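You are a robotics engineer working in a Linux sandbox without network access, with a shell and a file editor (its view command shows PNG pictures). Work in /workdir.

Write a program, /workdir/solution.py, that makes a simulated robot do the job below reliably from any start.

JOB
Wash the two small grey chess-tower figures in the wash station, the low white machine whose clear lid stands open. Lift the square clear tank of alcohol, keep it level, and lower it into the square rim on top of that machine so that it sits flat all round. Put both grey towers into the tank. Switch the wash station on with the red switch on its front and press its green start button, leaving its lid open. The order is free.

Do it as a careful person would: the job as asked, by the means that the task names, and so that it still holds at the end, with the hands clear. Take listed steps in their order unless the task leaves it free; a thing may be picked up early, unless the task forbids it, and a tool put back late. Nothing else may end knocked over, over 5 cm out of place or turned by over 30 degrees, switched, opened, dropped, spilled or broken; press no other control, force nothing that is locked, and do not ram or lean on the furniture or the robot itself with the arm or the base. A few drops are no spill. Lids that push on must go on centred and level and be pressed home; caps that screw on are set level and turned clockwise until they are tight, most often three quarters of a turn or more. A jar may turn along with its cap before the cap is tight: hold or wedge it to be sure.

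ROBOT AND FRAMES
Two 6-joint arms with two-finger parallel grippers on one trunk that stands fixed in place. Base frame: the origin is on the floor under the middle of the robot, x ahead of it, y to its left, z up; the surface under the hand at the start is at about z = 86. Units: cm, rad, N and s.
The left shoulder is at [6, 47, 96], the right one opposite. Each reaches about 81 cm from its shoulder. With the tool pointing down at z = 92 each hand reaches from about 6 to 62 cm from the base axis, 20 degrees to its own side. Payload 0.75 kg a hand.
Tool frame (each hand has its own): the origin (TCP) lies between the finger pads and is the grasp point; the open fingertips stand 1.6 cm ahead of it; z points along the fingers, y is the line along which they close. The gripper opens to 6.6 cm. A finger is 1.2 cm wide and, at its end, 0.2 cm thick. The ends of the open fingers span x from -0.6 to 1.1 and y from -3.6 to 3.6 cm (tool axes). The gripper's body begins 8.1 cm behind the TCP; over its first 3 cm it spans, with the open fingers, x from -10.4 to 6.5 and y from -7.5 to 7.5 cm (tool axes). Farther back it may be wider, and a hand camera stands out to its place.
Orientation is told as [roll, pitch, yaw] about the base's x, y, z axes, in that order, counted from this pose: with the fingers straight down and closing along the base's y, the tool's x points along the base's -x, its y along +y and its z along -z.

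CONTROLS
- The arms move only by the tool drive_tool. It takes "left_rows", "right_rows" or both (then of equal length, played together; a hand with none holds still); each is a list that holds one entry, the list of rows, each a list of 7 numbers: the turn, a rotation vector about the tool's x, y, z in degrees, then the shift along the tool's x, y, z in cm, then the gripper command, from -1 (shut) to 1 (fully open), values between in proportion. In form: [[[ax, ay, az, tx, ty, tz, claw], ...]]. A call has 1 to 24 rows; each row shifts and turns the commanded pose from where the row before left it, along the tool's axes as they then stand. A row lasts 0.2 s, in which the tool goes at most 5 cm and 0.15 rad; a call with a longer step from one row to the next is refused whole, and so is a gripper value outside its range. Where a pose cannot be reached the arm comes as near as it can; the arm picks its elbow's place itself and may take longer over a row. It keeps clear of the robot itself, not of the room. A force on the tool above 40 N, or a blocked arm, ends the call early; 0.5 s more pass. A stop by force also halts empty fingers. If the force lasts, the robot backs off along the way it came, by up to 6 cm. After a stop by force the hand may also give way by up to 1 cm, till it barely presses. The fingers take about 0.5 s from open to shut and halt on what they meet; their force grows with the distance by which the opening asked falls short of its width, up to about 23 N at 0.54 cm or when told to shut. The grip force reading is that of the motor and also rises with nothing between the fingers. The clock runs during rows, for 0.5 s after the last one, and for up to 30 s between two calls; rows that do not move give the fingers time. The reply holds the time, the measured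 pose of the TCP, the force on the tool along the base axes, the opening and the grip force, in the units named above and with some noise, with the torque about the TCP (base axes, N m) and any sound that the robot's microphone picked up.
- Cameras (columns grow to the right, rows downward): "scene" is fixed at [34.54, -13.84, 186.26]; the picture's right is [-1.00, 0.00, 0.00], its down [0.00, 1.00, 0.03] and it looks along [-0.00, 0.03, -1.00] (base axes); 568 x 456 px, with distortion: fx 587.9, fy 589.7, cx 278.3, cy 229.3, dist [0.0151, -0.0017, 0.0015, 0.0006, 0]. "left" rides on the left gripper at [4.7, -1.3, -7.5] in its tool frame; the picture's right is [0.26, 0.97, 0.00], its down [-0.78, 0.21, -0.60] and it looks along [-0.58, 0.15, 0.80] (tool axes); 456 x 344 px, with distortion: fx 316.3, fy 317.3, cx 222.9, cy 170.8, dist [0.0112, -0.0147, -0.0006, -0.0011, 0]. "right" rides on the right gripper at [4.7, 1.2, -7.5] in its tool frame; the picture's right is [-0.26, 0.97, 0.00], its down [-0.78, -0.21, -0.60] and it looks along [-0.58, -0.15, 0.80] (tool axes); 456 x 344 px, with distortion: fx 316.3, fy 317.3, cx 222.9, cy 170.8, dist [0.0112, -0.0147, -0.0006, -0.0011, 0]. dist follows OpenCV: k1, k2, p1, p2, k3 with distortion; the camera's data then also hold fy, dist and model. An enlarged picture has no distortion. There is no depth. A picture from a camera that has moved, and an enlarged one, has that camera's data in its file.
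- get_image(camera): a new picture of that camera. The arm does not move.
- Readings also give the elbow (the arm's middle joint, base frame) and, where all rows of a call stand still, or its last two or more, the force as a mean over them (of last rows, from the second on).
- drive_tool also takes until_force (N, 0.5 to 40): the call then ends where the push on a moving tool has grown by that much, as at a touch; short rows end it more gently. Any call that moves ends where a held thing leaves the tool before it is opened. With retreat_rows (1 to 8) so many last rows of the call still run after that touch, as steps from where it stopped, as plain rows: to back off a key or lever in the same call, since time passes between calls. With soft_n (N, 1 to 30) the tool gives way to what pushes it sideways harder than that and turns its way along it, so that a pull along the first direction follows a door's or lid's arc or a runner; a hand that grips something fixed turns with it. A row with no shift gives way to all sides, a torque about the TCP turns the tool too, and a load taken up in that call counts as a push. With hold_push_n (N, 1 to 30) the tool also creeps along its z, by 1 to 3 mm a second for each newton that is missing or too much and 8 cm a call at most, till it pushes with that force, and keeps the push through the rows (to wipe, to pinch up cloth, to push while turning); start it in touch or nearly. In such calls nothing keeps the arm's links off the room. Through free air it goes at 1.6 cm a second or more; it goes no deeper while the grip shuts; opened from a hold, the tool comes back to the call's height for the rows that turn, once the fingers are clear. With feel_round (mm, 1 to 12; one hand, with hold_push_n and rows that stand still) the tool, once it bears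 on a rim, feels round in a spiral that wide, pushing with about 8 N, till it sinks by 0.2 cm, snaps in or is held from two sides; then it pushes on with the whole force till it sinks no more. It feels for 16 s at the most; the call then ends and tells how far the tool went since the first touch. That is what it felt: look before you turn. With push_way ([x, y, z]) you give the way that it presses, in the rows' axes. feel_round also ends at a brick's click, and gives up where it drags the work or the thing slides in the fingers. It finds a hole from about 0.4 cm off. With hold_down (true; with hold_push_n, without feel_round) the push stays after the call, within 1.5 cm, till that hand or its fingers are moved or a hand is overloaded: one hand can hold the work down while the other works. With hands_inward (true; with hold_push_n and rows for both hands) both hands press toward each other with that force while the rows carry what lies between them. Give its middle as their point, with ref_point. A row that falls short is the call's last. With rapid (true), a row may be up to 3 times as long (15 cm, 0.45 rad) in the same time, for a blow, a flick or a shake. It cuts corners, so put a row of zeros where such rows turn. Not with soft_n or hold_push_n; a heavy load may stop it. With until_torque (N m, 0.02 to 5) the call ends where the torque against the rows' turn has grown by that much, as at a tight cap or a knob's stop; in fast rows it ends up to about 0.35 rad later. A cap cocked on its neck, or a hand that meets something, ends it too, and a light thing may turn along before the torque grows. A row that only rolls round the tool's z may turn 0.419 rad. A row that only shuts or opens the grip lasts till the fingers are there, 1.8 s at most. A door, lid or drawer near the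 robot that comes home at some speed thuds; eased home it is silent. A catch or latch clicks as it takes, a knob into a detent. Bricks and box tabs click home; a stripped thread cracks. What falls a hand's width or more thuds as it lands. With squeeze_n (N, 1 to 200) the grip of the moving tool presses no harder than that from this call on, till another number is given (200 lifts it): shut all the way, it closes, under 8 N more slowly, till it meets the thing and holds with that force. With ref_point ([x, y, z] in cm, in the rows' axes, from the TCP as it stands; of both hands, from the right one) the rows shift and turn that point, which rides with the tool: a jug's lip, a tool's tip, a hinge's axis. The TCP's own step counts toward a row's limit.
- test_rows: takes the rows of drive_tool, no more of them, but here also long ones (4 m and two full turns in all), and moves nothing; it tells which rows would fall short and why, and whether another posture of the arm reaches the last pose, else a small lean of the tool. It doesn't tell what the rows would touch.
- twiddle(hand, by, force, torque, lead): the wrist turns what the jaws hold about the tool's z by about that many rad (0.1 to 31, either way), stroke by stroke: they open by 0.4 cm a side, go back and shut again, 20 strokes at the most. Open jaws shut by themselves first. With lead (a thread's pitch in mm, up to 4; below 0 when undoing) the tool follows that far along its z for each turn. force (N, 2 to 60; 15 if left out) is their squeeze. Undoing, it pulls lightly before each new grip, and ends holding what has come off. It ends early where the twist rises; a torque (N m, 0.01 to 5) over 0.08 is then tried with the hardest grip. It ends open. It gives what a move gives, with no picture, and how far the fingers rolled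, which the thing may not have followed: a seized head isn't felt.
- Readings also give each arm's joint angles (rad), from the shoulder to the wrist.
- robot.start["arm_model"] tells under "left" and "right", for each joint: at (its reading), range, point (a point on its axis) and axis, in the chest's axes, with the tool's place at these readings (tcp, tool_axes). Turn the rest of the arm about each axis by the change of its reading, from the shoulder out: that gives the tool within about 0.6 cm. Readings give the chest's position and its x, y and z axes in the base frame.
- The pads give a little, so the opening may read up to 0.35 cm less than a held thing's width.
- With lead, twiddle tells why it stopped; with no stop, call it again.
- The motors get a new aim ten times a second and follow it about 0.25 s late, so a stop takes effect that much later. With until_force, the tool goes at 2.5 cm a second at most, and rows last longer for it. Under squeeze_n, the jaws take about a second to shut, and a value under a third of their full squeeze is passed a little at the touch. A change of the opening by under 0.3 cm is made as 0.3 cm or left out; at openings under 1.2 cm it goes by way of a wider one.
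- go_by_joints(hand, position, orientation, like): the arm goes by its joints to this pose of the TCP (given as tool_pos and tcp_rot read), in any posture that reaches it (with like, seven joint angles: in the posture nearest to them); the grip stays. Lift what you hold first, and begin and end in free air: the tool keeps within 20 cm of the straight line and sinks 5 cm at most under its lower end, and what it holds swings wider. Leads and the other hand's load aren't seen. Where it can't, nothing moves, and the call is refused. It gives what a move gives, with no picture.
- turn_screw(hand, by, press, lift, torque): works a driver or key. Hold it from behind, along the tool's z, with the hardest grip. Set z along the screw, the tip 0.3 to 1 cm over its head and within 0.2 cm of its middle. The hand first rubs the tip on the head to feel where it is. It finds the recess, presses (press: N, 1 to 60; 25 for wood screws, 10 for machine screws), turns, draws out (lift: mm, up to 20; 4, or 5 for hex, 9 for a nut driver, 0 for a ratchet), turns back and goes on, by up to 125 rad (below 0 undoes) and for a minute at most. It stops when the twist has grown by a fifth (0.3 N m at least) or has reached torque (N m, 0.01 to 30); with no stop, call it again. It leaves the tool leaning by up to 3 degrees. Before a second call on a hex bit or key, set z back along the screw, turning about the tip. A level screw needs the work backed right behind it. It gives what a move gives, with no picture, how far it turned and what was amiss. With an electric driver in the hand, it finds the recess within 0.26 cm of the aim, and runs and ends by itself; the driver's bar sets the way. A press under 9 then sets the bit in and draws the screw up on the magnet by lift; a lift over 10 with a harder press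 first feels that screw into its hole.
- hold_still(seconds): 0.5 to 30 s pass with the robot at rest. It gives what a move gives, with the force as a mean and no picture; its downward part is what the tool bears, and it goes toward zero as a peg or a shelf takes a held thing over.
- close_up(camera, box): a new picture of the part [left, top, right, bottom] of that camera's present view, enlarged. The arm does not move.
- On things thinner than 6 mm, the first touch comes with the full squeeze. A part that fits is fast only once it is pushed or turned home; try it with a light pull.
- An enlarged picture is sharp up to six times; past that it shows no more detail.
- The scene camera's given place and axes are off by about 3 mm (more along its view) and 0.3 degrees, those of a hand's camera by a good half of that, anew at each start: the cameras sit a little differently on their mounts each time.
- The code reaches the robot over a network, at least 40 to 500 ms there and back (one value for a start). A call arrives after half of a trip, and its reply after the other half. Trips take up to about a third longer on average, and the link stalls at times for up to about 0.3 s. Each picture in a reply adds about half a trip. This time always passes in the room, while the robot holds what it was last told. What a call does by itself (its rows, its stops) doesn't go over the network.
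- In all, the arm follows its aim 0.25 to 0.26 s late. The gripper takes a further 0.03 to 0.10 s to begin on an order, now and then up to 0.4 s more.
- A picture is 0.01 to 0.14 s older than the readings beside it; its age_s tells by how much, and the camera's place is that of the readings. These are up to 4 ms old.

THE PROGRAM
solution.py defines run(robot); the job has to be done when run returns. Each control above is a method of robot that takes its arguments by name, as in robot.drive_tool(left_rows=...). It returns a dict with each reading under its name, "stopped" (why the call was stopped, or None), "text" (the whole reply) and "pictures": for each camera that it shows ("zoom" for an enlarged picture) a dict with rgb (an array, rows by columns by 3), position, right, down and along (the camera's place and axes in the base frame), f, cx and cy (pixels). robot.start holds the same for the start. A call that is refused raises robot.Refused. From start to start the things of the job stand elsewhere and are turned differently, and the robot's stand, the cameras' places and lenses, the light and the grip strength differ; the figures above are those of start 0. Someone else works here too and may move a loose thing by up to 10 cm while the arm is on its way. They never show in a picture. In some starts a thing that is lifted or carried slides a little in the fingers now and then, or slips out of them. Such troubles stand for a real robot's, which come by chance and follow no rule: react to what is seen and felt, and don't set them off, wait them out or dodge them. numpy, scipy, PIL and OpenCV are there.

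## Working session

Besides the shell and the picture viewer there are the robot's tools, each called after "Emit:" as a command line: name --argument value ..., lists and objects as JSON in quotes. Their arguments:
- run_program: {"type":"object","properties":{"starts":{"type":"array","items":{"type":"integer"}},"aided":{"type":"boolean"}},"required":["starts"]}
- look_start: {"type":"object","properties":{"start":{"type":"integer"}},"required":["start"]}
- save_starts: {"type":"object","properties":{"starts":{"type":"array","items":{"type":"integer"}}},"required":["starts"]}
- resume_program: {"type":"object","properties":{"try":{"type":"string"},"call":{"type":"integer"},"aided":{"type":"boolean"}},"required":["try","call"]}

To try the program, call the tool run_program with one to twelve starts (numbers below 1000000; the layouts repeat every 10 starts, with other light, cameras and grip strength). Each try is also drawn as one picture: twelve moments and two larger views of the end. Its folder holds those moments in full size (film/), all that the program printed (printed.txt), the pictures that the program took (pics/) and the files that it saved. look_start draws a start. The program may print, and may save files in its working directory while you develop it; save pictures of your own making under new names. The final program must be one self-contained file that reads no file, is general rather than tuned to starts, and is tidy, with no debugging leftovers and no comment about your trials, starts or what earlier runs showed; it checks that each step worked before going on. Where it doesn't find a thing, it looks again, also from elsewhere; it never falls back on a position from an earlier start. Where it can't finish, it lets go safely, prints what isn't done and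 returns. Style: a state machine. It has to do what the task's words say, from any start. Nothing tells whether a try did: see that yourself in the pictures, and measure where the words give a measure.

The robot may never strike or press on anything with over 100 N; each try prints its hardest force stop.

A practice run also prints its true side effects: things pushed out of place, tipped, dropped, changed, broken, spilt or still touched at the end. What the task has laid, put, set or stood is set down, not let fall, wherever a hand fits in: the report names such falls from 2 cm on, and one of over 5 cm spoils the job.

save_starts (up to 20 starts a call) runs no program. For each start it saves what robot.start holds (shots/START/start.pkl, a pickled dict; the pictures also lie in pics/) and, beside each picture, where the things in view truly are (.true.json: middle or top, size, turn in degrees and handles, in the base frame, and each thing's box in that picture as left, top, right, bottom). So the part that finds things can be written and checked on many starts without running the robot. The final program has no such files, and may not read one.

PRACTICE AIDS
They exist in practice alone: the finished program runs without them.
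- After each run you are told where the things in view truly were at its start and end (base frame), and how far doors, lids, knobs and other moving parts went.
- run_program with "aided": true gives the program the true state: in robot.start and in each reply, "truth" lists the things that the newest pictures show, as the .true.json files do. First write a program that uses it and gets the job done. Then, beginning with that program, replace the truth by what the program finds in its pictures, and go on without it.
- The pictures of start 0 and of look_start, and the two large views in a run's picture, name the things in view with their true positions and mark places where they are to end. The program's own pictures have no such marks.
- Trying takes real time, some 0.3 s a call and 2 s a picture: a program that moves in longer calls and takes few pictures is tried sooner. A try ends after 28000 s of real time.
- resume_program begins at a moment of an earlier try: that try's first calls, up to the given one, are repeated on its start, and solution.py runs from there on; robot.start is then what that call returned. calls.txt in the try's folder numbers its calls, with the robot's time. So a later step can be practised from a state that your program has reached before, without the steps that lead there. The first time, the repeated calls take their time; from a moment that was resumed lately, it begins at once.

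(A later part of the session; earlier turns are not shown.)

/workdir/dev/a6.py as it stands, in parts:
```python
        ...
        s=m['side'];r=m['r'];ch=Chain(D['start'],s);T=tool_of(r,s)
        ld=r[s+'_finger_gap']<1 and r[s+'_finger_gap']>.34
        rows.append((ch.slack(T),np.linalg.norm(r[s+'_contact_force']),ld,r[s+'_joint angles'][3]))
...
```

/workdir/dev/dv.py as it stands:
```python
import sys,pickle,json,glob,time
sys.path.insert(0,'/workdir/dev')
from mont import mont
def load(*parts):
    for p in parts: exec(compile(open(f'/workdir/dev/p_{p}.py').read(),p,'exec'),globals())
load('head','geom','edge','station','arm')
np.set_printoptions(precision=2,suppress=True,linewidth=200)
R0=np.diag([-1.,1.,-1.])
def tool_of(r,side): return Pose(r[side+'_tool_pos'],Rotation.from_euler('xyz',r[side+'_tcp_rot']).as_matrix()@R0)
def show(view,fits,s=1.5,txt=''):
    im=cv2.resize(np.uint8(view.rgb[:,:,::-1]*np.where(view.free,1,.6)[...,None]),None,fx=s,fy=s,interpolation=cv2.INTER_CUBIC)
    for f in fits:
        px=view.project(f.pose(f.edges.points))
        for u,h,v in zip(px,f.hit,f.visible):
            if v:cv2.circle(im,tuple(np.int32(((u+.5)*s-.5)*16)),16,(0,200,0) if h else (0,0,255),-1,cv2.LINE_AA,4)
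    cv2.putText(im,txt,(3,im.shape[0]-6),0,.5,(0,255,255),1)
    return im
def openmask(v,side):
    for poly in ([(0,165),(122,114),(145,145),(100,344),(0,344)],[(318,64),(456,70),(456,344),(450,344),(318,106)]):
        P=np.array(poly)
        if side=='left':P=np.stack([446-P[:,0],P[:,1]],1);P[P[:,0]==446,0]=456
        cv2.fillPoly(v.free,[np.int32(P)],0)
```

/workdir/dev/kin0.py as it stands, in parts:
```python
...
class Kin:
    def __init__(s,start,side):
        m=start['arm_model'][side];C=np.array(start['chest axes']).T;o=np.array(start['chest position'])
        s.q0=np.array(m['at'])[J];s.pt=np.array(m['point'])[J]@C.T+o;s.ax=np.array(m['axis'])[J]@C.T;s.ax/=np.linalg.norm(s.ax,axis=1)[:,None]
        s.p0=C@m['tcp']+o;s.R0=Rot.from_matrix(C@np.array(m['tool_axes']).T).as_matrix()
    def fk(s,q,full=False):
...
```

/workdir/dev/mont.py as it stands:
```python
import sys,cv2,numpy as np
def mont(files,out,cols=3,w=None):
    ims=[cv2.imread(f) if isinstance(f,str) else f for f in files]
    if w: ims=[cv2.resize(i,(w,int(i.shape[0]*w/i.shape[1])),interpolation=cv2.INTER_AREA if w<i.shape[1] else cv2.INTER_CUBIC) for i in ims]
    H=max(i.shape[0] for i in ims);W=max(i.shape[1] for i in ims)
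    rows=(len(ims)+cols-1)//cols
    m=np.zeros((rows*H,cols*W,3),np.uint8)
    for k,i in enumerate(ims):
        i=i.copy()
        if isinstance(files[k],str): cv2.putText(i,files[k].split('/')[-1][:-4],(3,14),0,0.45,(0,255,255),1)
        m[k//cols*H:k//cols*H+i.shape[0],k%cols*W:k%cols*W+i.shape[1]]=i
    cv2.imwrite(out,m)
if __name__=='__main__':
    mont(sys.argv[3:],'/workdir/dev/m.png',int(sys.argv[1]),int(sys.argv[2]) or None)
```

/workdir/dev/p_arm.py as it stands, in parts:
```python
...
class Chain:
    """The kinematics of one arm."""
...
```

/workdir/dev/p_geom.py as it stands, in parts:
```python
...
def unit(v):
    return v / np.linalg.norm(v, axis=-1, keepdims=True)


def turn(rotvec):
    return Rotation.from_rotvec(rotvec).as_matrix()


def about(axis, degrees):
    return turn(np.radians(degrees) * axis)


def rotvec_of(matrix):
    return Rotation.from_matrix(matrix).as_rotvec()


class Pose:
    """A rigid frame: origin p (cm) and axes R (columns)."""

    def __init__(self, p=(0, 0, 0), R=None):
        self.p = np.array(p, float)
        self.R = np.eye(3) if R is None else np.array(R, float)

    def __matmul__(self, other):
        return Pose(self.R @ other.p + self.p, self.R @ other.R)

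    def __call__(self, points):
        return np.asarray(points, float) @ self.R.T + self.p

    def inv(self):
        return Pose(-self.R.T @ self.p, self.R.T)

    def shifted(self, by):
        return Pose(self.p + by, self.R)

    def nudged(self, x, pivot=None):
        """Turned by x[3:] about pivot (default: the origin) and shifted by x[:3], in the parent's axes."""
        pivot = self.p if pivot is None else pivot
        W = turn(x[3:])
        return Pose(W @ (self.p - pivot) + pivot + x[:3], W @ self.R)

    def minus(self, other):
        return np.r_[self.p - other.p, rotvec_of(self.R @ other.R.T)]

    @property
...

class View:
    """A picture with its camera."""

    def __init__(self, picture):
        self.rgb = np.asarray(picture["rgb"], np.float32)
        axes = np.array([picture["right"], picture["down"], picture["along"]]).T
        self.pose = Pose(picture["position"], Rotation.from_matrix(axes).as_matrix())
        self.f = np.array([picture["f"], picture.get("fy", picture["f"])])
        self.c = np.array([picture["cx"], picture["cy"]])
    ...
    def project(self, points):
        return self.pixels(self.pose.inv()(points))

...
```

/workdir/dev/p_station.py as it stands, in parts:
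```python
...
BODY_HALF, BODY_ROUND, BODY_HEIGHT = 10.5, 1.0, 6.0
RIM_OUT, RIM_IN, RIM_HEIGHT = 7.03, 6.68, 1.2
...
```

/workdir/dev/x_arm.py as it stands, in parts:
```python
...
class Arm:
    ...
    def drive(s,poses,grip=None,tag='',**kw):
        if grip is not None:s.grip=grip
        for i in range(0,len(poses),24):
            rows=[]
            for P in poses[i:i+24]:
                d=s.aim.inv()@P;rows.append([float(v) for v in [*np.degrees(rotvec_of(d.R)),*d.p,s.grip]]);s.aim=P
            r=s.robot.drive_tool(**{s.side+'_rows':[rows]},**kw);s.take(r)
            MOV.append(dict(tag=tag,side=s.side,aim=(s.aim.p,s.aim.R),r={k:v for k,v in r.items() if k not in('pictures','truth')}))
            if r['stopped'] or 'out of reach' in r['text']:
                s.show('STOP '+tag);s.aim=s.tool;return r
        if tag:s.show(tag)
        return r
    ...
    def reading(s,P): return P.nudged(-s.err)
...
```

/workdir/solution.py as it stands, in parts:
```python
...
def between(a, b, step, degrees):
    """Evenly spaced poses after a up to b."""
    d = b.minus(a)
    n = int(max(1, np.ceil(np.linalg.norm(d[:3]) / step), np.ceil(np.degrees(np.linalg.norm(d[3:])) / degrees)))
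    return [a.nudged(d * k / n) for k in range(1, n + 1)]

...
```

View /workdir/dev/m.png

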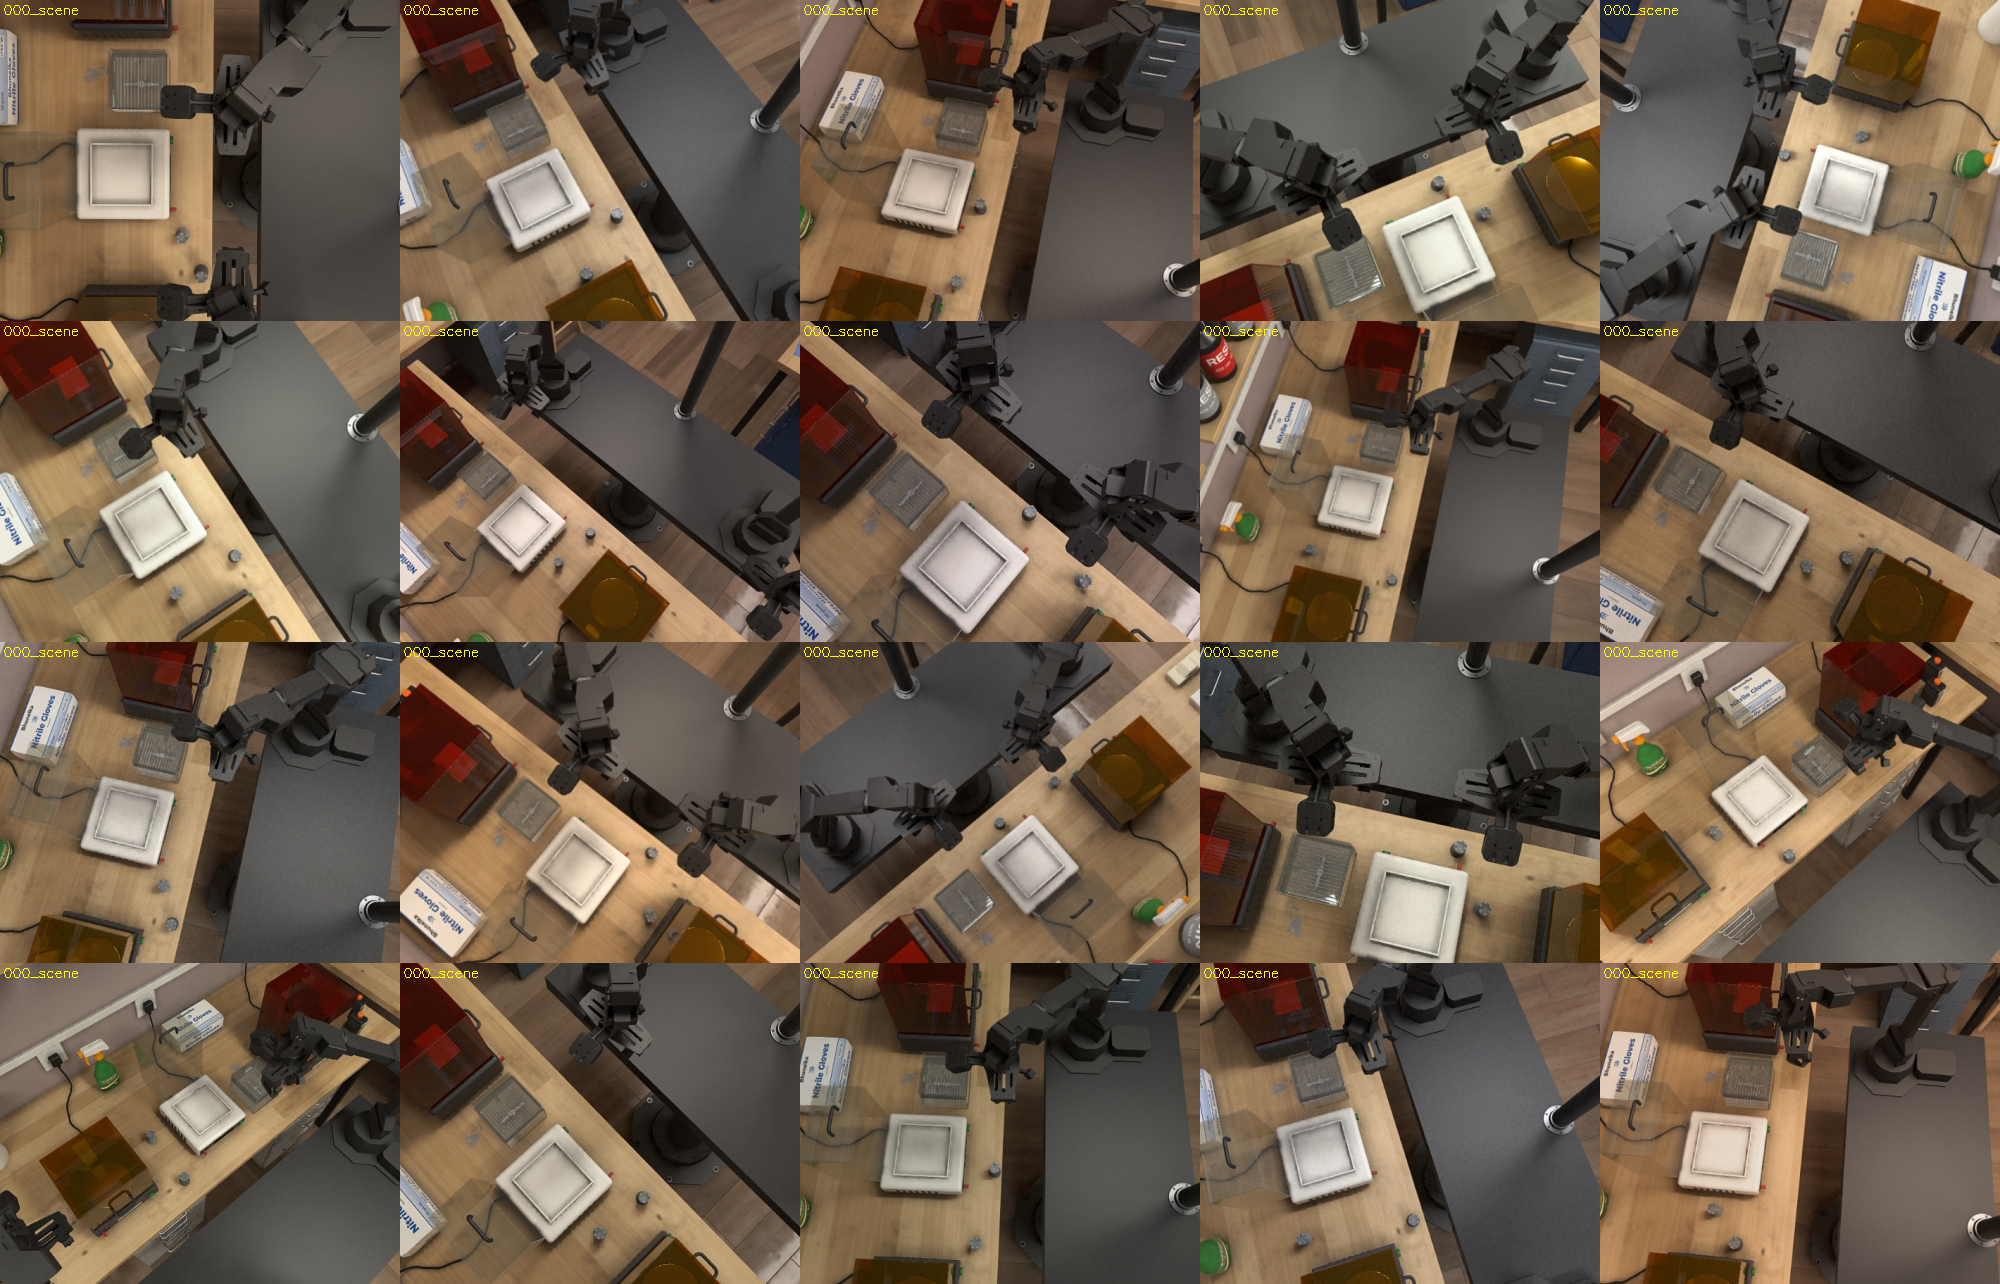

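```bash
cd /workdir/dev
python - <<'E'
from dv import *
s=pickle.load(open('/workdir/shots/0/start.pkl','rb'))
for side in('left','right'):
    m=s['arm_model'][side]
    for k,v in m.items():print(k,np.array(v).round(4).tolist())
print(s['text'][:1500])
for i in range(20):
    s=pickle.load(open(f'/workdir/shots/{i}/start.pkl','rb'))
    print(i,s['chest position'],s['chest axes'][0],Chain(s,'left').shoulder,Chain(s,'right').shoulder,s['left_tool_pos'],s['right_tool_pos'])
E
```

```text
at [1.0561, 0.433, 0.0, 0.6601, 0.0012, 2.0633, 1.0554]
range [[-3.0543, 3.0543], [-1.8151, 1.2217], [0.0, 0.0], [0.0349, 3.1067], [-3.0543, 3.0543], [-1.8326, 2.1991], [-3.0543, 3.0543]]
point [[6.0, 47.0, -4.81], [6.0, 47.0, 0.0], [6.0, 47.0, 0.0], [14.86, 31.34, 24.73], [23.6, 15.88, 33.93], [27.97, 8.15, 38.52], [27.88, 8.28, 28.05]]
axis [[0.0, 0.0, -1.0], [0.8705, 0.4922, 0.0], [0.0, 0.0, 0.0], [0.8705, 0.4922, 0.0], [-0.4371, 0.773, -0.4597], [0.8708, 0.4917, -0.0011], [0.0083, -0.0124, 0.9999]]Traceback (most recent call last):
  File "<stdin>", line 5, in <module>
numpy._core._exceptions._UFuncOutputCastingError: Cannot cast ufunc 'multiply' output from dtype('float64') to dtype('bool') with casting rule 'same_kind'
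```

```bash
cd /workdir/runs; ls 003_start0 003_start0/film; ls 002_start0/pics | head -40; cat 007_start4/printed.txt | tail -22 | cut -c1-330
```

```text
003_start0:
calls.txt
film
film.png
log.pkl
pics
printed.txt
solution.py

003_start0/film:
00_0s.png
01_5s.png
02_11s.png
03_11s.png
04_17s.png
05_23s.png
06_30s.png
07_35s.png
08_38s.png
09_38s.png
10_43s.png
11_43s.png
000_left.json
000_left.png
000_right.json
000_right.png
000_scene.json
000_scene.png
001_zoom.json
001_zoom.png
002_zoom.json
002_zoom.png
003_zoom.json
003_zoom.png
004_zoom.json
004_zoom.png
005_zoom.json
005_zoom.png
006_zoom.json
006_zoom.png
007_zoom.json
007_zoom.png
008_zoom.json
008_zoom.png
009_zoom.json
009_zoom.png
011_zoom.json
011_zoom.png
shut t 27.1 at [ 40.28 -29.22  92.74] err [0.1  0.16 0.43] [ 0.56 -0.51  0.24] F [-9.9 -2.7  0.9] T [ 0.3  -0.55 -0.01] gap 0.27 28.2 None []
[46.6, -29.1, 91.0]
over t 40.2 at [ 44.08  -8.65 101.98] err [-0.1  -0.27 -1.33] [-0.85  1.77 -0.29] F [-19.5 -20.7 -19.7] T [0.35 0.55 0.03] gap 0.39 27.7 None []
   over [[50.6, -8.3, 99.9], -180.0, 1, [94.8, 105.1]]
rand left over [ 0.11 -0.01 -0.31] [-0.39  0.46 -0.44]
   rand [[50.6, -8.7, 99.2], 178.0, 1, [94.1, 104.4]]
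rand left over [ 0.06 -0.01 -0.05] [ 0.08  0.01 -0.09]
   rand [[51.1, -8.4, 99.4], 180.0, 2, [94.1, 104.7]]
ready left over [-0.02  0.03  0.05] [-0.03 -0.04 -0.13]
   ready [[50.9, -8.0, 99.2], 180.0, 4, [93.6, 104.7]]
dip t 54.6 at [ 44.67  -8.19 100.56] err [ 0.11 -0.14 -1.4 ] [-1.16  1.8  -0.59] F [9.6 9.1 1.1] T [-0.07  1.07  0.03] gap 0.39 27.8 None []
   dip [[51.0, -7.9, 98.0], 180.0, 4, [92.4, 103.5]]
dip t 57.6 at [44.71 -8.14 99.19] err [ 0.15 -0.09 -1.77] [-1.28  1.8  -0.19] F [20.3 20.   6.7] T [-0.45  0.56 -0.04] gap 0.33 28.2 None []
   dip [[51.1, -7.9, 97.0], 180.0, 0, [92.0, 102.0]]
STOP push t 60.7 at [44.9  -8.12 99.48] err [-0.46 -0.87 -1.48] [-1.74  2.03 -0.17] F [4.5 5.2 0.1] T [-0.16  0.53  0.06] gap 0.36 27.9 stopped in row 7 (right hand): the force on the tool passed its limit at 40 N (the readings are from after the stop); the commanded pose is now the measured one ['stops so far: 1, the hardest at
   push [[51.2, -7.8, 97.1], 180.0, 0, [92.0, 102.1]]
down t 63.8 at [44.87 -8.17 99.24] err [-0.03 -0.05  0.5 ] [-0.29 -0.51 -0.08] F [7.4 7.5 9.3] T [-0.73  0.33  0.02] gap 0.27 28.5 None ['stops so far: 1, the hardest at 40 N']
   down [[51.2, -7.8, 97.0], 180.0, 0, [92.0, 102.0]]
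open t 66.8 at [44.89 -8.2  99.24] err [-0.01 -0.08  0.5 ] [-0.29 -0.51 -0.08] F [ 0.  -2.  -1.1] T [0.13 0.01 0.03] gap 2.67 0.0 None ['stops so far: 1, the hardest at 40 N']
   open [[51.2, -7.8, 97.0], 180.0, 0, [92.0, 102.0]]
   up [[51.2, -7.8, 97.0], 180.0, 0, [92.0, 102.0]]
   clear [[51.2, -7.8, 97.0], 180.0, 0, [92.0, 102.0]]
```

```bash
cd /workdir/dev; mkdir -p old; cp p_*.py old/; 
python - <<'E'
s=open('p_geom.py').read()
a=s.index('def turn(');b=s.index('class View')
s=s[:a]+'''def turn(rotvec):
    """Rotation matrices of rotation vectors."""
    rotvec = np.asarray(rotvec, float)
    return Rotation.from_rotvec(rotvec.reshape(-1, 3)).as_matrix().reshape(rotvec.shape + (3,))


def about(axis, degrees):
    return turn(np.radians(degrees)[..., None] * axis)


def rotvec_of(matrix):
    return Rotation.from_matrix(matrix.reshape(-1, 3, 3)).as_rotvec().reshape(matrix.shape[:-1])


def rotated(R, v):
    return (R @ v[..., None])[..., 0]


def wrapped(angle, period):
    return (angle + period / 2) % period - period / 2


def grid(*axes):
    """All combinations of the given values, one per row."""
    return np.stack(np.meshgrid(*axes, indexing="ij"), -1).reshape(-1, len(axes)).astype(float)


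class Pose:
    """A rigid frame, or an array of them: origin p (cm) and axes R (columns)."""

    def __init__(self, p=(0, 0, 0), R=np.eye(3)):
        shape = np.broadcast_shapes(np.shape(p)[:-1], np.shape(R)[:-2])
        self.p = np.broadcast_to(p, shape + (3,)).astype(float)
        self.R = np.broadcast_to(R, shape + (3, 3)).astype(float)

    def __getitem__(self, index):
        return Pose(self.p[index], self.R[index])

    def __matmul__(self, other):
        return Pose(rotated(self.R, other.p) + self.p, self.R @ other.R)

    def __call__(self, points):
        turned = np.asarray(points, float) @ self.R.swapaxes(-1, -2)
        return turned + (self.p if np.ndim(points) == 1 else self.p[..., None, :])

    def inv(self):
        back = self.R.swapaxes(-1, -2)
        return Pose(-rotated(back, self.p), back)

    def shifted(self, by):
        return Pose(self.p + by, self.R)

    def nudged(self, x, pivot=None):
        """Turned by x[3:] about pivot (default: the origin) and shifted by x[:3], in the parent's axes."""
        pivot = self.p if pivot is None else pivot
        W = turn(x[..., 3:])
        return Pose(rotated(W, self.p - pivot) + pivot + x[..., :3], W @ self.R)

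    def minus(self, other):
        """The nudge that takes other here."""
        return np.concatenate([self.p - other.p, rotvec_of(self.R @ other.R.swapaxes(-1, -2))], -1)

    @property
    def yaw(self):
        return np.degrees(np.arctan2(self.R[..., 1, 0], self.R[..., 0, 0]))

    @property
    def tilt(self):
        return np.degrees(np.arccos(np.clip(self.R[..., 2, 2], -1, 1)))


class Box:
    """A box between two corners in the frame of pose."""

    def __init__(self, pose, low, high):
        self.pose, self.low, self.high = pose, np.array(low, float), np.array(high, float)

    def distance(self, points):
        """Negative inside."""
        local = self.pose.inv()(points)
        beyond = np.maximum(self.low - local, local - self.high)
        return np.linalg.norm(np.maximum(beyond, 0), axis=-1) + np.minimum(beyond.max(-1), 0)

    def corners(self):
        return self.pose(grid(*zip(self.low, self.high)))

    def skin(self, spacing):
        """Points spread over the faces."""
        points = grid(*(np.linspace(a, b, int(np.ceil((b - a) / spacing)) + 1) for a, b in zip(self.low, self.high)))
        return self.pose(points[((points == self.low) | (points == self.high)).any(1)])


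'''+s[b:]
open('p_geom.py','w').write(s)
E
cat > p_arm.py <<'E'


# ---------------------------------------------------------------- the arms

DOWN = np.diag([-1.0, 1.0, -1.0])
JOINTS = [0, 1, 3, 4, 5, 6]
FULL_GAP, FINGERTIP = 6.6, 1.6
HAND_PARTS = [Box(Pose(), (-3.0, -7.5, -11.0), (3.0, 7.5, -8.1)),      # the fingers' rail
              Box(Pose(), (-10.4, -2.5, -13.0), (-3.0, 2.5, -8.1)),    # the bracket
              Box(Pose(), (3.0, -2.5, -10.0), (6.5, 2.5, -7.0))]       # the camera
HAND_SKIN = np.vstack([part.skin(2.6) for part in HAND_PARTS])
LINK_RADIUS = 3.8


class Trouble(Exception):
    """A step could not be done as planned."""


def finger_points(gap, side):
    """Points on the edges of one finger (tool axes); it tapers from the rail to its tip."""
    s, x, y = grid(np.linspace(0, 1, 7), (-1, 1), (0, 1)).T
    return np.c_[0.25 * (1 - s) + x * (0.7 + 1.3 * s), side * (gap / 2 + y * (0.3 + 3.7 * s)), FINGERTIP - 8.6 * s]


class Chain:
    """The kinematics of one arm: waist, shoulder, elbow and a three-joint wrist."""

    def __init__(self, start, side):
        model = start["arm_model"][side]
        chest = Pose(start["chest position"], Rotation.from_matrix(np.array(start["chest axes"]).T).as_matrix())
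        self.rest = np.array(model["at"])[JOINTS]
        self.low, self.high = np.array(model["range"])[JOINTS].T
        self.points = chest(np.array(model["point"])[JOINTS])
        self.axes = unit(np.array(model["axis"])[JOINTS] @ chest.R.T)
        self.tool = chest @ Pose(model["tcp"], Rotation.from_matrix(np.array(model["tool_axes"]).T).as_matrix())
        self.shoulder, self.elbow, self.wrist = self.points[[1, 2, 4]]
        self.upper, self.fore = np.linalg.norm([self.elbow - self.shoulder, self.wrist - self.elbow], axis=1)

    def links(self, q):
        """How each link has moved from where the model shows it."""
        frames = [Pose()]
        for k, (point, axis) in enumerate(zip(self.points, self.axes)):
            W = turn(axis * (q[..., k, None] - self.rest[k]))
            frames.append(frames[-1] @ Pose(point - W @ point, W))
        return frames[1:]

    def forward(self, q):
        return self.links(q)[-1] @ self.tool

    def bones(self, q):
        """Points along the middle of the links, from the shoulder to the hand."""
        links = self.links(q)
        return np.concatenate([links[1](np.linspace(self.shoulder, self.elbow, 6)),
                               links[2](np.linspace(self.elbow, self.wrist, 11)),
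                               links[5](np.linspace(self.wrist, self.tool(-12 * Z), 4))], -2)

    def span(self, pose):
        """From the shoulder to the wrist."""
        return pose(self.tool.inv()(self.wrist)) - self.shoulder

    def slack(self, pose):
        """How far the arm is from being stretched straight."""
        return self.upper + self.fore - np.linalg.norm(self.span(pose), axis=-1)

    def bends(self, span):
        a, b, d = self.upper, self.fore, np.linalg.norm(span, axis=-1)
        at_shoulder = np.arccos(np.clip((a * a + d * d - b * b) / (2 * a * d), -1, 1))
        at_elbow = np.arccos(np.clip((a * a + b * b - d * d) / (2 * a * b), -1, 1))
        return -np.stack([np.arctan2(span[..., 1], span[..., 0]), np.arcsin(span[..., 2] / d) + at_shoulder,
                          at_elbow], -1)

    def solve(self, pose):
        """Joint angles for a pose, with the elbow up."""
        q = np.broadcast_to(self.rest, pose.p.shape[:-1] + (6,)).copy()
        q[..., :3] += self.bends(self.span(pose)) - self.bends(self.wrist - self.shoulder)
        roll, pitch = self.axes[3:5]
        basis = np.c_[roll, pitch, np.cross(roll, pitch)]
        M = basis.T @ (self.links(q)[2].inv() @ pose @ self.tool.inv()).R @ turn(pitch * self.rest[4]) @ basis
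        q[..., 3] += np.arctan2(M[..., 1, 0], -M[..., 2, 0])
        q[..., 4] = np.arccos(np.clip(M[..., 0, 0], -1, 1))
        q[..., 5] += np.arctan2(M[..., 0, 1], M[..., 0, 2])
        return wrapped(q, 2 * np.pi)

    def leeway(self, q):
        """How far (rad) the joints are from their ends, and the wrist from being straight."""
        return np.minimum(np.minimum(q - self.low, self.high - q).min(-1), q[..., 4] - 0.3)


def between(a, b, step, degrees):
    """Evenly spaced poses after a, up to b."""
    d = b.minus(a)
    n = int(max(1, np.ceil(np.linalg.norm(d[:3]) / step), np.ceil(np.degrees(np.linalg.norm(d[3:])) / degrees)))
    return a.nudged(d * np.arange(1, n + 1)[:, None] / n)


class Arm:
    """One arm. Poses are true ones in the base frame; error is the nudge from the motors' reading to the truth."""

    def __init__(self, robot, side, room):
        self.robot, self.side, self.room = robot, side, room
        self.chain = Chain(robot.start, side)
        self.error = np.zeros(6)
        self.opening = FULL_GAP
        self.load = np.zeros((0, 3))
        self.take(robot.start)
        self.aim = self.reading

    def take(self, reply):
        turned = Rotation.from_euler("xyz", reply[self.side + "_tcp_rot"]).as_matrix()
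        self.reading = Pose(reply[self.side + "_tool_pos"], turned @ DOWN)
        self.gap = reply[self.side + "_finger_gap"]
        self.reply = reply

    @property
    def pose(self):
        return self.reading.nudged(self.error)

    def hand_points(self, gap):
        return np.vstack([HAND_SKIN, finger_points(gap, 1), finger_points(gap, -1)])

    def clearance(self, q, gap=None, ignore=()):
        """The least distance of the arm, the hand and its load from the room's things."""
        points = np.vstack([self.hand_points(self.opening if gap is None else gap), self.load])
        hand = self.room.distance(self.chain.forward(q)(points), ignore).min(-1)
        return np.minimum(hand, self.room.distance(self.chain.bones(q), ignore).min(-1) - LINK_RADIUS)

    def drive(self, aims, **options):
        """Plays commanded poses. Tells whether they all ran."""
        claw = float(np.clip(2 * self.opening / FULL_GAP - 1, -1, 1))
        for first in range(0, len(aims), 24):
            rows = []
            for aim in aims[first:first + 24]:
                step, self.aim = self.aim.inv() @ aim, aim
                rows.append([*np.degrees(rotvec_of(step.R)).tolist(), *step.p.tolist(), claw])
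            reply = self.robot.drive_tool(**{self.side + "_rows": [rows]}, **options)
            self.take(reply)
            if reply["stopped"] or "out of reach" in reply["text"]:
                self.aim = self.reading
                return False
        return True

    def push(self, nudge, step=1.0, degrees=3.0, **options):
        """Moves the command by a nudge, on a straight line."""
        return self.drive([*between(self.aim, self.aim.nudged(nudge), step, degrees)], **options)

    def reach(self, goal, within=0.2, tries=3, **options):
        """Goes straight to goal and makes up for the soft joints' lag. Tells whether it got there."""
        for _ in range(tries):
            if self.miss(goal) < within:
                break
            if not self.push(goal.minus(self.pose), **options):
                return False
        return self.miss(goal) < max(0.6, 2 * within)

    def miss(self, goal):
        off = goal.minus(self.pose)
        return np.linalg.norm(off * [1, 1, 0.7, 10, 10, 10])

    def set_fingers(self, opening, **options):
        self.opening = opening
        self.drive([self.aim] * 3, **options)

    def route(self, goal, ignore=()):
        """Joint angles along the flattest arc to goal that keeps clear of the room."""
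        a, b = self.chain.solve(self.pose), self.chain.solve(goal)
        s = np.linspace(0, 1, 33)[:, None]
        bows = grid((0, -0.3, 0.3), (0, -0.15, -0.3, -0.5, -0.8), (0, -0.3, 0.3, 0.6), (0,), (0, -0.5), (0,))
        ends = self.clearance(np.array([a, b]), ignore=ignore)
        wanted = np.minimum(3.0, np.minimum(ends[0] + 8 * s[:, 0], ends[1] + 8 * (1 - s[:, 0])) - 0.2)
        best, best_spare = None, -np.inf
        for bow in sorted(bows, key=np.linalg.norm):
            q = np.clip(a + (b - a) * s + bow * np.sin(np.pi * s), self.chain.low + 0.03, self.chain.high - 0.03)
            slack = self.chain.slack(self.chain.forward(q))
            if slack.min() < min(slack[0], slack[-1], 8) - 0.5:
                continue
            spare = (self.clearance(q, ignore=ignore) - wanted).min()
            if spare > best_spare:
                best, best_spare = q, spare
            if spare >= 0:
                break
        if best_spare < -1.5:
            raise Trouble(f"the {self.side} arm has no free way")
        return best

    def travel(self, goal, ignore=()):
        """Goes to goal through free air."""
        for _ in range(3):
            aims, last = [], self.aim
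            poses = self.chain.forward(self.route(goal, ignore)).nudged(-self.error)
            for k in range(1, 33):
                ahead = poses[min(k + 1, 32)].minus(last)
                if k == 32 or np.linalg.norm(ahead[:3]) > 3.0 or np.linalg.norm(ahead[3:]) > 0.13:
                    aims += between(last, poses[k], 3.0, 7.5)
                    last = poses[k]
            if self.drive(aims):
                return
        raise Trouble(f"the {self.side} arm is held up on its way")
E
python - <<'E'
from dv import *
s=pickle.load(open('/workdir/shots/3/start.pkl','rb'))
rng=np.random.default_rng(0)
for side in('left','right'):
    c=Chain(s,side);q=rng.uniform([-1.5,-.8,.5,-2,.4,-3],[1.5,.8,1.8,2,2.1,3],(1000,6))
    t=time.time();P=c.forward(q);q2=c.solve(P);print(time.time()-t,np.percentile(np.abs(q2-q).max(1),[50,90,99]),np.abs(c.forward(q2).minus(P)).max(0), c.shoulder)
print(len(HAND_SKIN))
for i in range(0,20,3):
    s=pickle.load(open(f'/workdir/shots/{i}/start.pkl','rb'))
    print(i,s['chest position'],s['chest axes'][0],Chain(s,'left').shoulder,Chain(s,'right').shoulder,s['left_tool_pos'],s['right_tool_pos'])
E
```

```text
0.02454829216003418 [0.   0.   3.99] [0. 0. 0. 0. 0. 0.] [ 6.02 46.99 95.99]
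0.025017976760864258 [1.88 4.34 5.64] [82.74 71.2   0.03  0.    0.    0.  ] [  5.98 -47.01  95.99]
134
0 [-0.01, -0.0, 96.0] [1.0, -0.0004, 0.0] [ 6.01 47.   96.  ] [  5.97 -47.    96.  ] [27.83, 8.39, 114.56] [28.27, -21.26, 114.71]
3 [0.0, -0.01, 95.99] [1.0, -0.0004, 0.0] [ 6.02 46.99 95.99] [  5.98 -47.01  95.99] [27.21, 10.11, 114.6] [29.4, -19.73, 117.86]
6 [0.0, -0.01, 96.01] [1.0, -0.0004, 0.0] [ 6.02 46.99 96.01] [  5.98 -47.01  96.01] [30.04, 47.04, 115.82] [30.68, -28.4, 114.8]
9 [-0.01, -0.01, 96.0] [1.0, -0.0004, 0.0] [ 6.01 46.99 96.  ] [  5.97 -47.01  96.  ] [30.04, 47.0, 116.9] [27.78, -22.06, 116.89]
12 [-0.01, 0.02, 96.0] [1.0, -0.0004, 0.0] [ 6.01 47.02 96.  ] [  5.97 -46.98  96.  ] [28.0, 7.66, 114.6] [27.88, -21.92, 117.58]
15 [0.01, 0.0, 95.99] [1.0, 0.0, 0.0] [ 6.01 47.   95.99] [  6.01 -47.    95.99] [30.04, 47.03, 115.86] [29.26, -20.11, 114.73]
18 [0.0, 0.01, 95.98] [1.0, -0.0004, 0.0] [ 6.02 47.01 95.98] [  5.98 -46.99  95.98] [30.05, 46.96, 115.83] [28.69, -20.75, 114.7]
```

```bash
cd /workdir/dev; python - <<'E'
from dv import *
s=pickle.load(open('/workdir/shots/3/start.pkl','rb'))
for side in('left','right'):
    c=Chain(s,side);print(c.rest,'\n',c.axes,c.low,c.high)
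E
```

```text
[1.05 0.33 0.83 0.   2.   1.05] 
 [[ 0.    0.   -1.  ]
 [ 0.87  0.5   0.  ]
 [ 0.87  0.5   0.  ]
 [-0.46  0.79 -0.4 ]
 [ 0.87  0.5  -0.  ]
 [ 0.01 -0.01  1.  ]] [-3.05 -1.82  0.03 -3.05 -1.83 -3.05] [3.05 1.22 3.11 3.05 2.2  3.05]
[0.86 0.1  1.04 0.   2.01 0.86] 
 [[ 0.    0.    1.  ]
 [-0.76  0.65  0.  ]
 [-0.76  0.65  0.  ]
 [ 0.59  0.69  0.42]
 [-0.76  0.65  0.  ]
 [-0.01 -0.01 -1.  ]] [-3.05 -1.82  0.03 -3.05 -1.83 -3.05] [3.05 1.22 3.11 3.05 2.2  3.05]
```

```bash
cd /workdir/dev; python - <<'E'
s=open('p_arm.py').read()
s=s.replace("""        return -np.stack([np.arctan2(span[..., 1], span[..., 0]), np.arcsin(span[..., 2] / d) + at_shoulder,
                          at_elbow], -1)
""","""        heading, rise = np.arctan2(span[..., 1], span[..., 0]), np.arcsin(span[..., 2] / d)
        return np.stack([self.axes[0, 2] * heading, -rise - at_shoulder, -at_elbow], -1)
""")
s=s.replace("""    def __getitem__""","""    def __getitem__""")
s=s.replace("return a.nudged(d * np.arange(1, n + 1)[:, None] / n)","return [a.nudged(d * k / n) for k in range(1, n + 1)]")
s=s.replace("[*between(self.aim, self.aim.nudged(nudge), step, degrees)]","between(self.aim, self.aim.nudged(nudge), step, degrees)")
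open('p_arm.py','w').write(s)
E
cat > p_room.py <<'E'


# ---------------------------------------------------------------- the room and the choice of grasps

TABLE = 86.0
TANK_HALF, TANK_HEIGHT, TANK_FLOOR = 6.5, 10.0, 0.3
TOWER_HEIGHT, TOWER_FOOT = 5.3, 1.65
HOVER = Pose((2.0, 0, -6.0))


class Room:
    """The things that the arms keep clear of, as named lists of boxes above the table."""

    def __init__(self):
        self.things = {}

    def distance(self, points, ignore=()):
        least = points[..., 2] - (-np.inf if "table" in ignore else TABLE)
        for name, boxes in self.things.items():
            for box in boxes * (name not in ignore):
                least = np.minimum(least, box.distance(points))
        return least


def station_boxes(station):
    return [Box(station, (-BODY_HALF, -BODY_HALF, -BODY_HEIGHT), (BODY_HALF, BODY_HALF, 0)),
            Box(station, (-RIM_OUT, -RIM_OUT, 0), (RIM_OUT, RIM_OUT, RIM_HEIGHT))]


def tank_boxes(tank):
    """The four walls."""
    return [Box(tank @ Pose(R=about(Z, 90 * k)), (TANK_HALF - 0.3, -TANK_HALF, 0), (TANK_HALF, TANK_HALF, TANK_HEIGHT))
            for k in range(4)]


def leaning(heading, lean):
    """Tool axes with the fingers closing level and pointing toward heading, lean degrees off straight down."""
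    return about(Z, heading) @ about(Y, -lean) @ DOWN


def comfort(arm, poses, gap, ignore=()):
    """A mark for each pose: 0 where the arm is at ease and clear of the room, below -10 where it will not do."""
    q = arm.chain.solve(poses)
    slack, leeway = arm.chain.slack(poses), arm.chain.leeway(q)
    mark = -0.2 * np.maximum(7 - slack, 0) ** 2 - 20 * np.maximum(0.15 - leeway, 0) - 0.3 * np.abs(q[..., 3])
    usable = (slack > 2.5) & (leeway > 0.05)
    clearance = np.zeros(usable.shape)
    clearance[usable] = arm.clearance(q[usable], gap, ignore) if usable.any() else 0
    return mark - 2 * np.maximum(2.2 - clearance, 0) ** 2 - 100 * ~usable
E
python - <<'E'
from dv import *
load('room')
s=pickle.load(open('/workdir/shots/3/start.pkl','rb'))
rng=np.random.default_rng(0)
for side in('left','right'):
    c=Chain(s,side);q=rng.uniform([-1.5,-.8,.5,-2,.4,-3],[1.5,.8,1.8,2,2.1,3],(1000,6))
    t=time.time();P=c.forward(q);q2=c.solve(P);print(time.time()-t,np.percentile(np.abs(q2-q).max(1),[50,90,99]),np.abs(c.forward(q2).minus(P)).max(0), c.shoulder)
import dv
ST={0:(51,-8),1:(51,-8),2:(51,-8),4:(51,-8),7:(51,-8),3:(46,-3),5:(46,-8),8:(46,-8),6:(56,-13),9:(51,-13)}
TW={0:[(32.7,16),(37.3,6.9)],1:[(34.6,5.7),(48.7,15.4)],2:[(35.9,-6.7),(37,14.6)],3:[(30.2,4.6),(41.9,11.9)],4:[(31.9,-3.3),(51.8,8.5)],5:[(32.1,10.8),(50.3,10.4)],6:[(42.4,5.2),(56.3,3.9)],7:[(32,-4.5),(36,14.8)],8:[(28.2,15),(56.3,11.5)],9:[(44.7,10.4),(51.5,2.5)]}
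class Rb:start=s
for k in range(10):
    S=Pose([*ST[k],92]);room=dv.Room()
    room.things=dict(station=dv.station_boxes(S),lid=[Box(S,(10.5,-10.5,0),(25,10.5,24))],printer=[Box(S,(-13,-62,-6),(11,-32,24))],uv=[Box(S,(-12,27.5,-6),(10,48.5,14))],controls=[Box(S,(-12.4,-9,-4),(-10,9,-2))])
    for t in TW[k]:
      o=f'{k} {t}'
      for side in('left','right'):
        a=Arm(Rb,side,room);c=grid(np.arange(-180,180,15),[0,10,20,30,40,50] if side=='left' else [0,10,18]);P=Pose([*t,90.5],dv.leaning(*c.T))
        t0=time.time();m=np.minimum(dv.comfort(a,P,6.6),dv.comfort(a,P@dv.HOVER,6.6));i=np.argmax(m-c[:,1]*.01)
        o+=f' | {side} {c[i]} {m[i]:.1f} slack {a.chain.slack(P[i]):.1f} cl {a.clearance(a.chain.solve(P[i])):.1f} {time.time()-t0:.2f}s'
      print(o)
E
```

```text
0.009062051773071289 [0.   0.   3.99] [0. 0. 0. 0. 0. 0.] [ 6.02 46.99 95.99]
0.01191854476928711 [0.   0.01 3.73] [0.03 0.03 0.03 0.   0.   0.  ] [  5.98 -47.01  95.99]
0 (32.7, 16) | left [-15.  10.] -0.0 slack 20.0 cl 2.5 0.14s | right [60. 18.] -132.2 slack -3.2 cl 2.0 0.01s
0 (37.3, 6.9) | left [-45.   0.] -0.0 slack 7.7 cl 2.9 0.11s | right [75. 18.] -6.7 slack 2.6 cl 1.0 0.02s
1 (34.6, 5.7) | left [-45.   0.] -0.0 slack 8.3 cl 2.9 0.11s | right [45. 18.] -1.0 slack 4.8 cl 2.0 0.02s
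1 (48.7, 15.4) | left [45. 50.] -6.2 slack 7.0 cl 0.5 0.09s | right [60. 18.] -171.0 slack -10.2 cl -0.0 0.01s
2 (35.9, -6.7) | left [ 0. 50.] -3.6 slack 4.5 cl 1.2 0.02s | right [0. 0.] -0.1 slack 8.3 cl 2.0 0.03s
2 (37, 14.6) | left [45. 40.] -0.2 slack 12.7 cl 2.2 0.06s | right [60. 18.] -134.3 slack -3.7 cl 1.7 0.00s
3 (30.2, 4.6) | left [-15.   0.] -0.0 slack 9.7 cl 2.5 0.05s | right [15. 18.] -1.2 slack 5.7 cl 1.6 0.01s
3 (41.9, 11.9) | left [-90.   0.] -0.0 slack 8.3 cl 2.9 0.05s | right [60. 18.] -134.3 slack -3.7 cl -1.7 0.01s
4 (31.9, -3.3) | left [-60.  20.] -0.0 slack 9.1 cl 2.7 0.05s | right [60.  0.] -0.0 slack 7.7 cl 2.7 0.06s
4 (51.8, 8.5) | left [-15.  20.] -2.8 slack 5.3 cl 1.2 0.04s | right [45. 18.] -148.8 slack -6.6 cl -2.7 0.01s
5 (32.1, 10.8) | left [15. 10.] -0.1 slack 14.8 cl 2.6 0.12s | right [60. 18.] -115.3 slack 1.7 cl 1.1 0.01s
5 (50.3, 10.4) | left [15. 30.] -0.7 slack 7.0 cl 1.7 0.06s | right [45. 18.] -152.0 slack -7.2 cl -2.1 0.01s
6 (42.4, 5.2) | left [ 0. 20.] -0.1 slack 7.7 cl 2.4 0.08s | right [60. 18.] -115.7 slack 1.5 cl 1.7 0.02s
6 (56.3, 3.9) | left [ 0. 50.] -8.4 slack 4.6 cl 0.3 0.03s | right [45. 18.] -146.6 slack -6.2 cl -2.0 0.01s
7 (32, -4.5) | left [-60.  20.] -0.0 slack 8.0 cl 2.7 0.06s | right [60.  0.] -0.0 slack 8.7 cl 2.6 0.07s
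7 (36, 14.8) | left [ 0. 20.] -0.1 slack 18.8 cl 2.2 0.13s | right [60. 18.] -133.2 slack -3.4 cl 1.5 0.01s
8 (28.2, 15) | left [0. 0.] -0.1 slack 19.1 cl 2.0 0.14s | right [75. 18.] -123.0 slack -0.6 cl 1.7 0.01s
8 (56.3, 11.5) | left [ 0. 30.] -6.3 slack 5.6 cl 0.5 0.04s | right [45. 18.] -182.0 slack -11.7 cl -2.9 0.01s
9 (44.7, 10.4) | left [45. 50.] -6.9 slack 5.1 cl 0.5 0.07s | right [60. 18.] -135.5 slack -3.9 cl -0.4 0.01s
9 (51.5, 2.5) | left [-15.  40.] -6.9 slack 6.9 cl 0.4 0.03s | right [45. 18.] -127.5 slack -2.0 cl -1.0 0.00s
```

```bash
cd /workdir/dev; cat >> dv.py <<'E'
ST={0:(51,-8),1:(51,-8),2:(51,-8),4:(51,-8),7:(51,-8),3:(46,-3),5:(46,-8),8:(46,-8),6:(56,-13),9:(51,-13)}
TW={0:[(32.7,16),(37.3,6.9)],1:[(34.6,5.7),(48.7,15.4)],2:[(35.9,-6.7),(37,14.6)],3:[(30.2,4.6),(41.9,11.9)],4:[(31.9,-3.3),(51.8,8.5)],5:[(32.1,10.8),(50.3,10.4)],6:[(42.4,5.2),(56.3,3.9)],7:[(32,-4.5),(36,14.8)],8:[(28.2,15),(56.3,11.5)],9:[(44.7,10.4),(51.5,2.5)]}
def shot(i): return pickle.load(open(f'/workdir/shots/{i}/start.pkl','rb'))
def bgr(v,s=1,gain=1): return cv2.resize(np.uint8(np.clip(v.rgb[:,:,::-1]*gain,0,255)),None,fx=s,fy=s,interpolation=cv2.INTER_CUBIC)
def line(im,v,a,b,s=1,col=(0,255,0)):
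    u=v.project(np.linspace(a,b,8));cv2.polylines(im,[np.int32(((u+.5)*s-.5)*16)],False,col,1,cv2.LINE_AA,4)
def dot(im,v,p,s=1,col=(0,255,0),r=1.2):
    for u in v.project(np.reshape(p,(-1,3))):cv2.circle(im,tuple(np.int32(((u+.5)*s-.5)*16).tolist()),int(r*16),col,-1,cv2.LINE_AA,4)
def wire(im,v,box,s=1,col=(0,255,0)):
    c=box.corners()
    for i in range(8):
        for k in(1,2,4):
            if not i&k:line(im,v,c[i],c[i|k],s,col)
E
python - <<'E'
from dv import *
ims=[]
for i in (4,6,8,12,14,15):
    v=View(shot(i)['pictures']['scene']);S=Pose([*ST[i%10],92]);im=bgr(v,3,1.5)
    wire(im,v,Box(S,(-11,27.5,-6),(9,48.5,0.4)),3);wire(im,v,Box(S,(-10.5,28,.4),(8.5,48,14)),3,(255,255,0))
    u=np.int32(v.project(S([-1,36,4]))*3);im=cv2.copyMakeBorder(im,400,400,400,400,0);ims.append(im[u[1]+100:u[1]+700,u[0]+100:u[0]+700])
mont(ims,'m.png',3)
E
```

```text
(no output)
```

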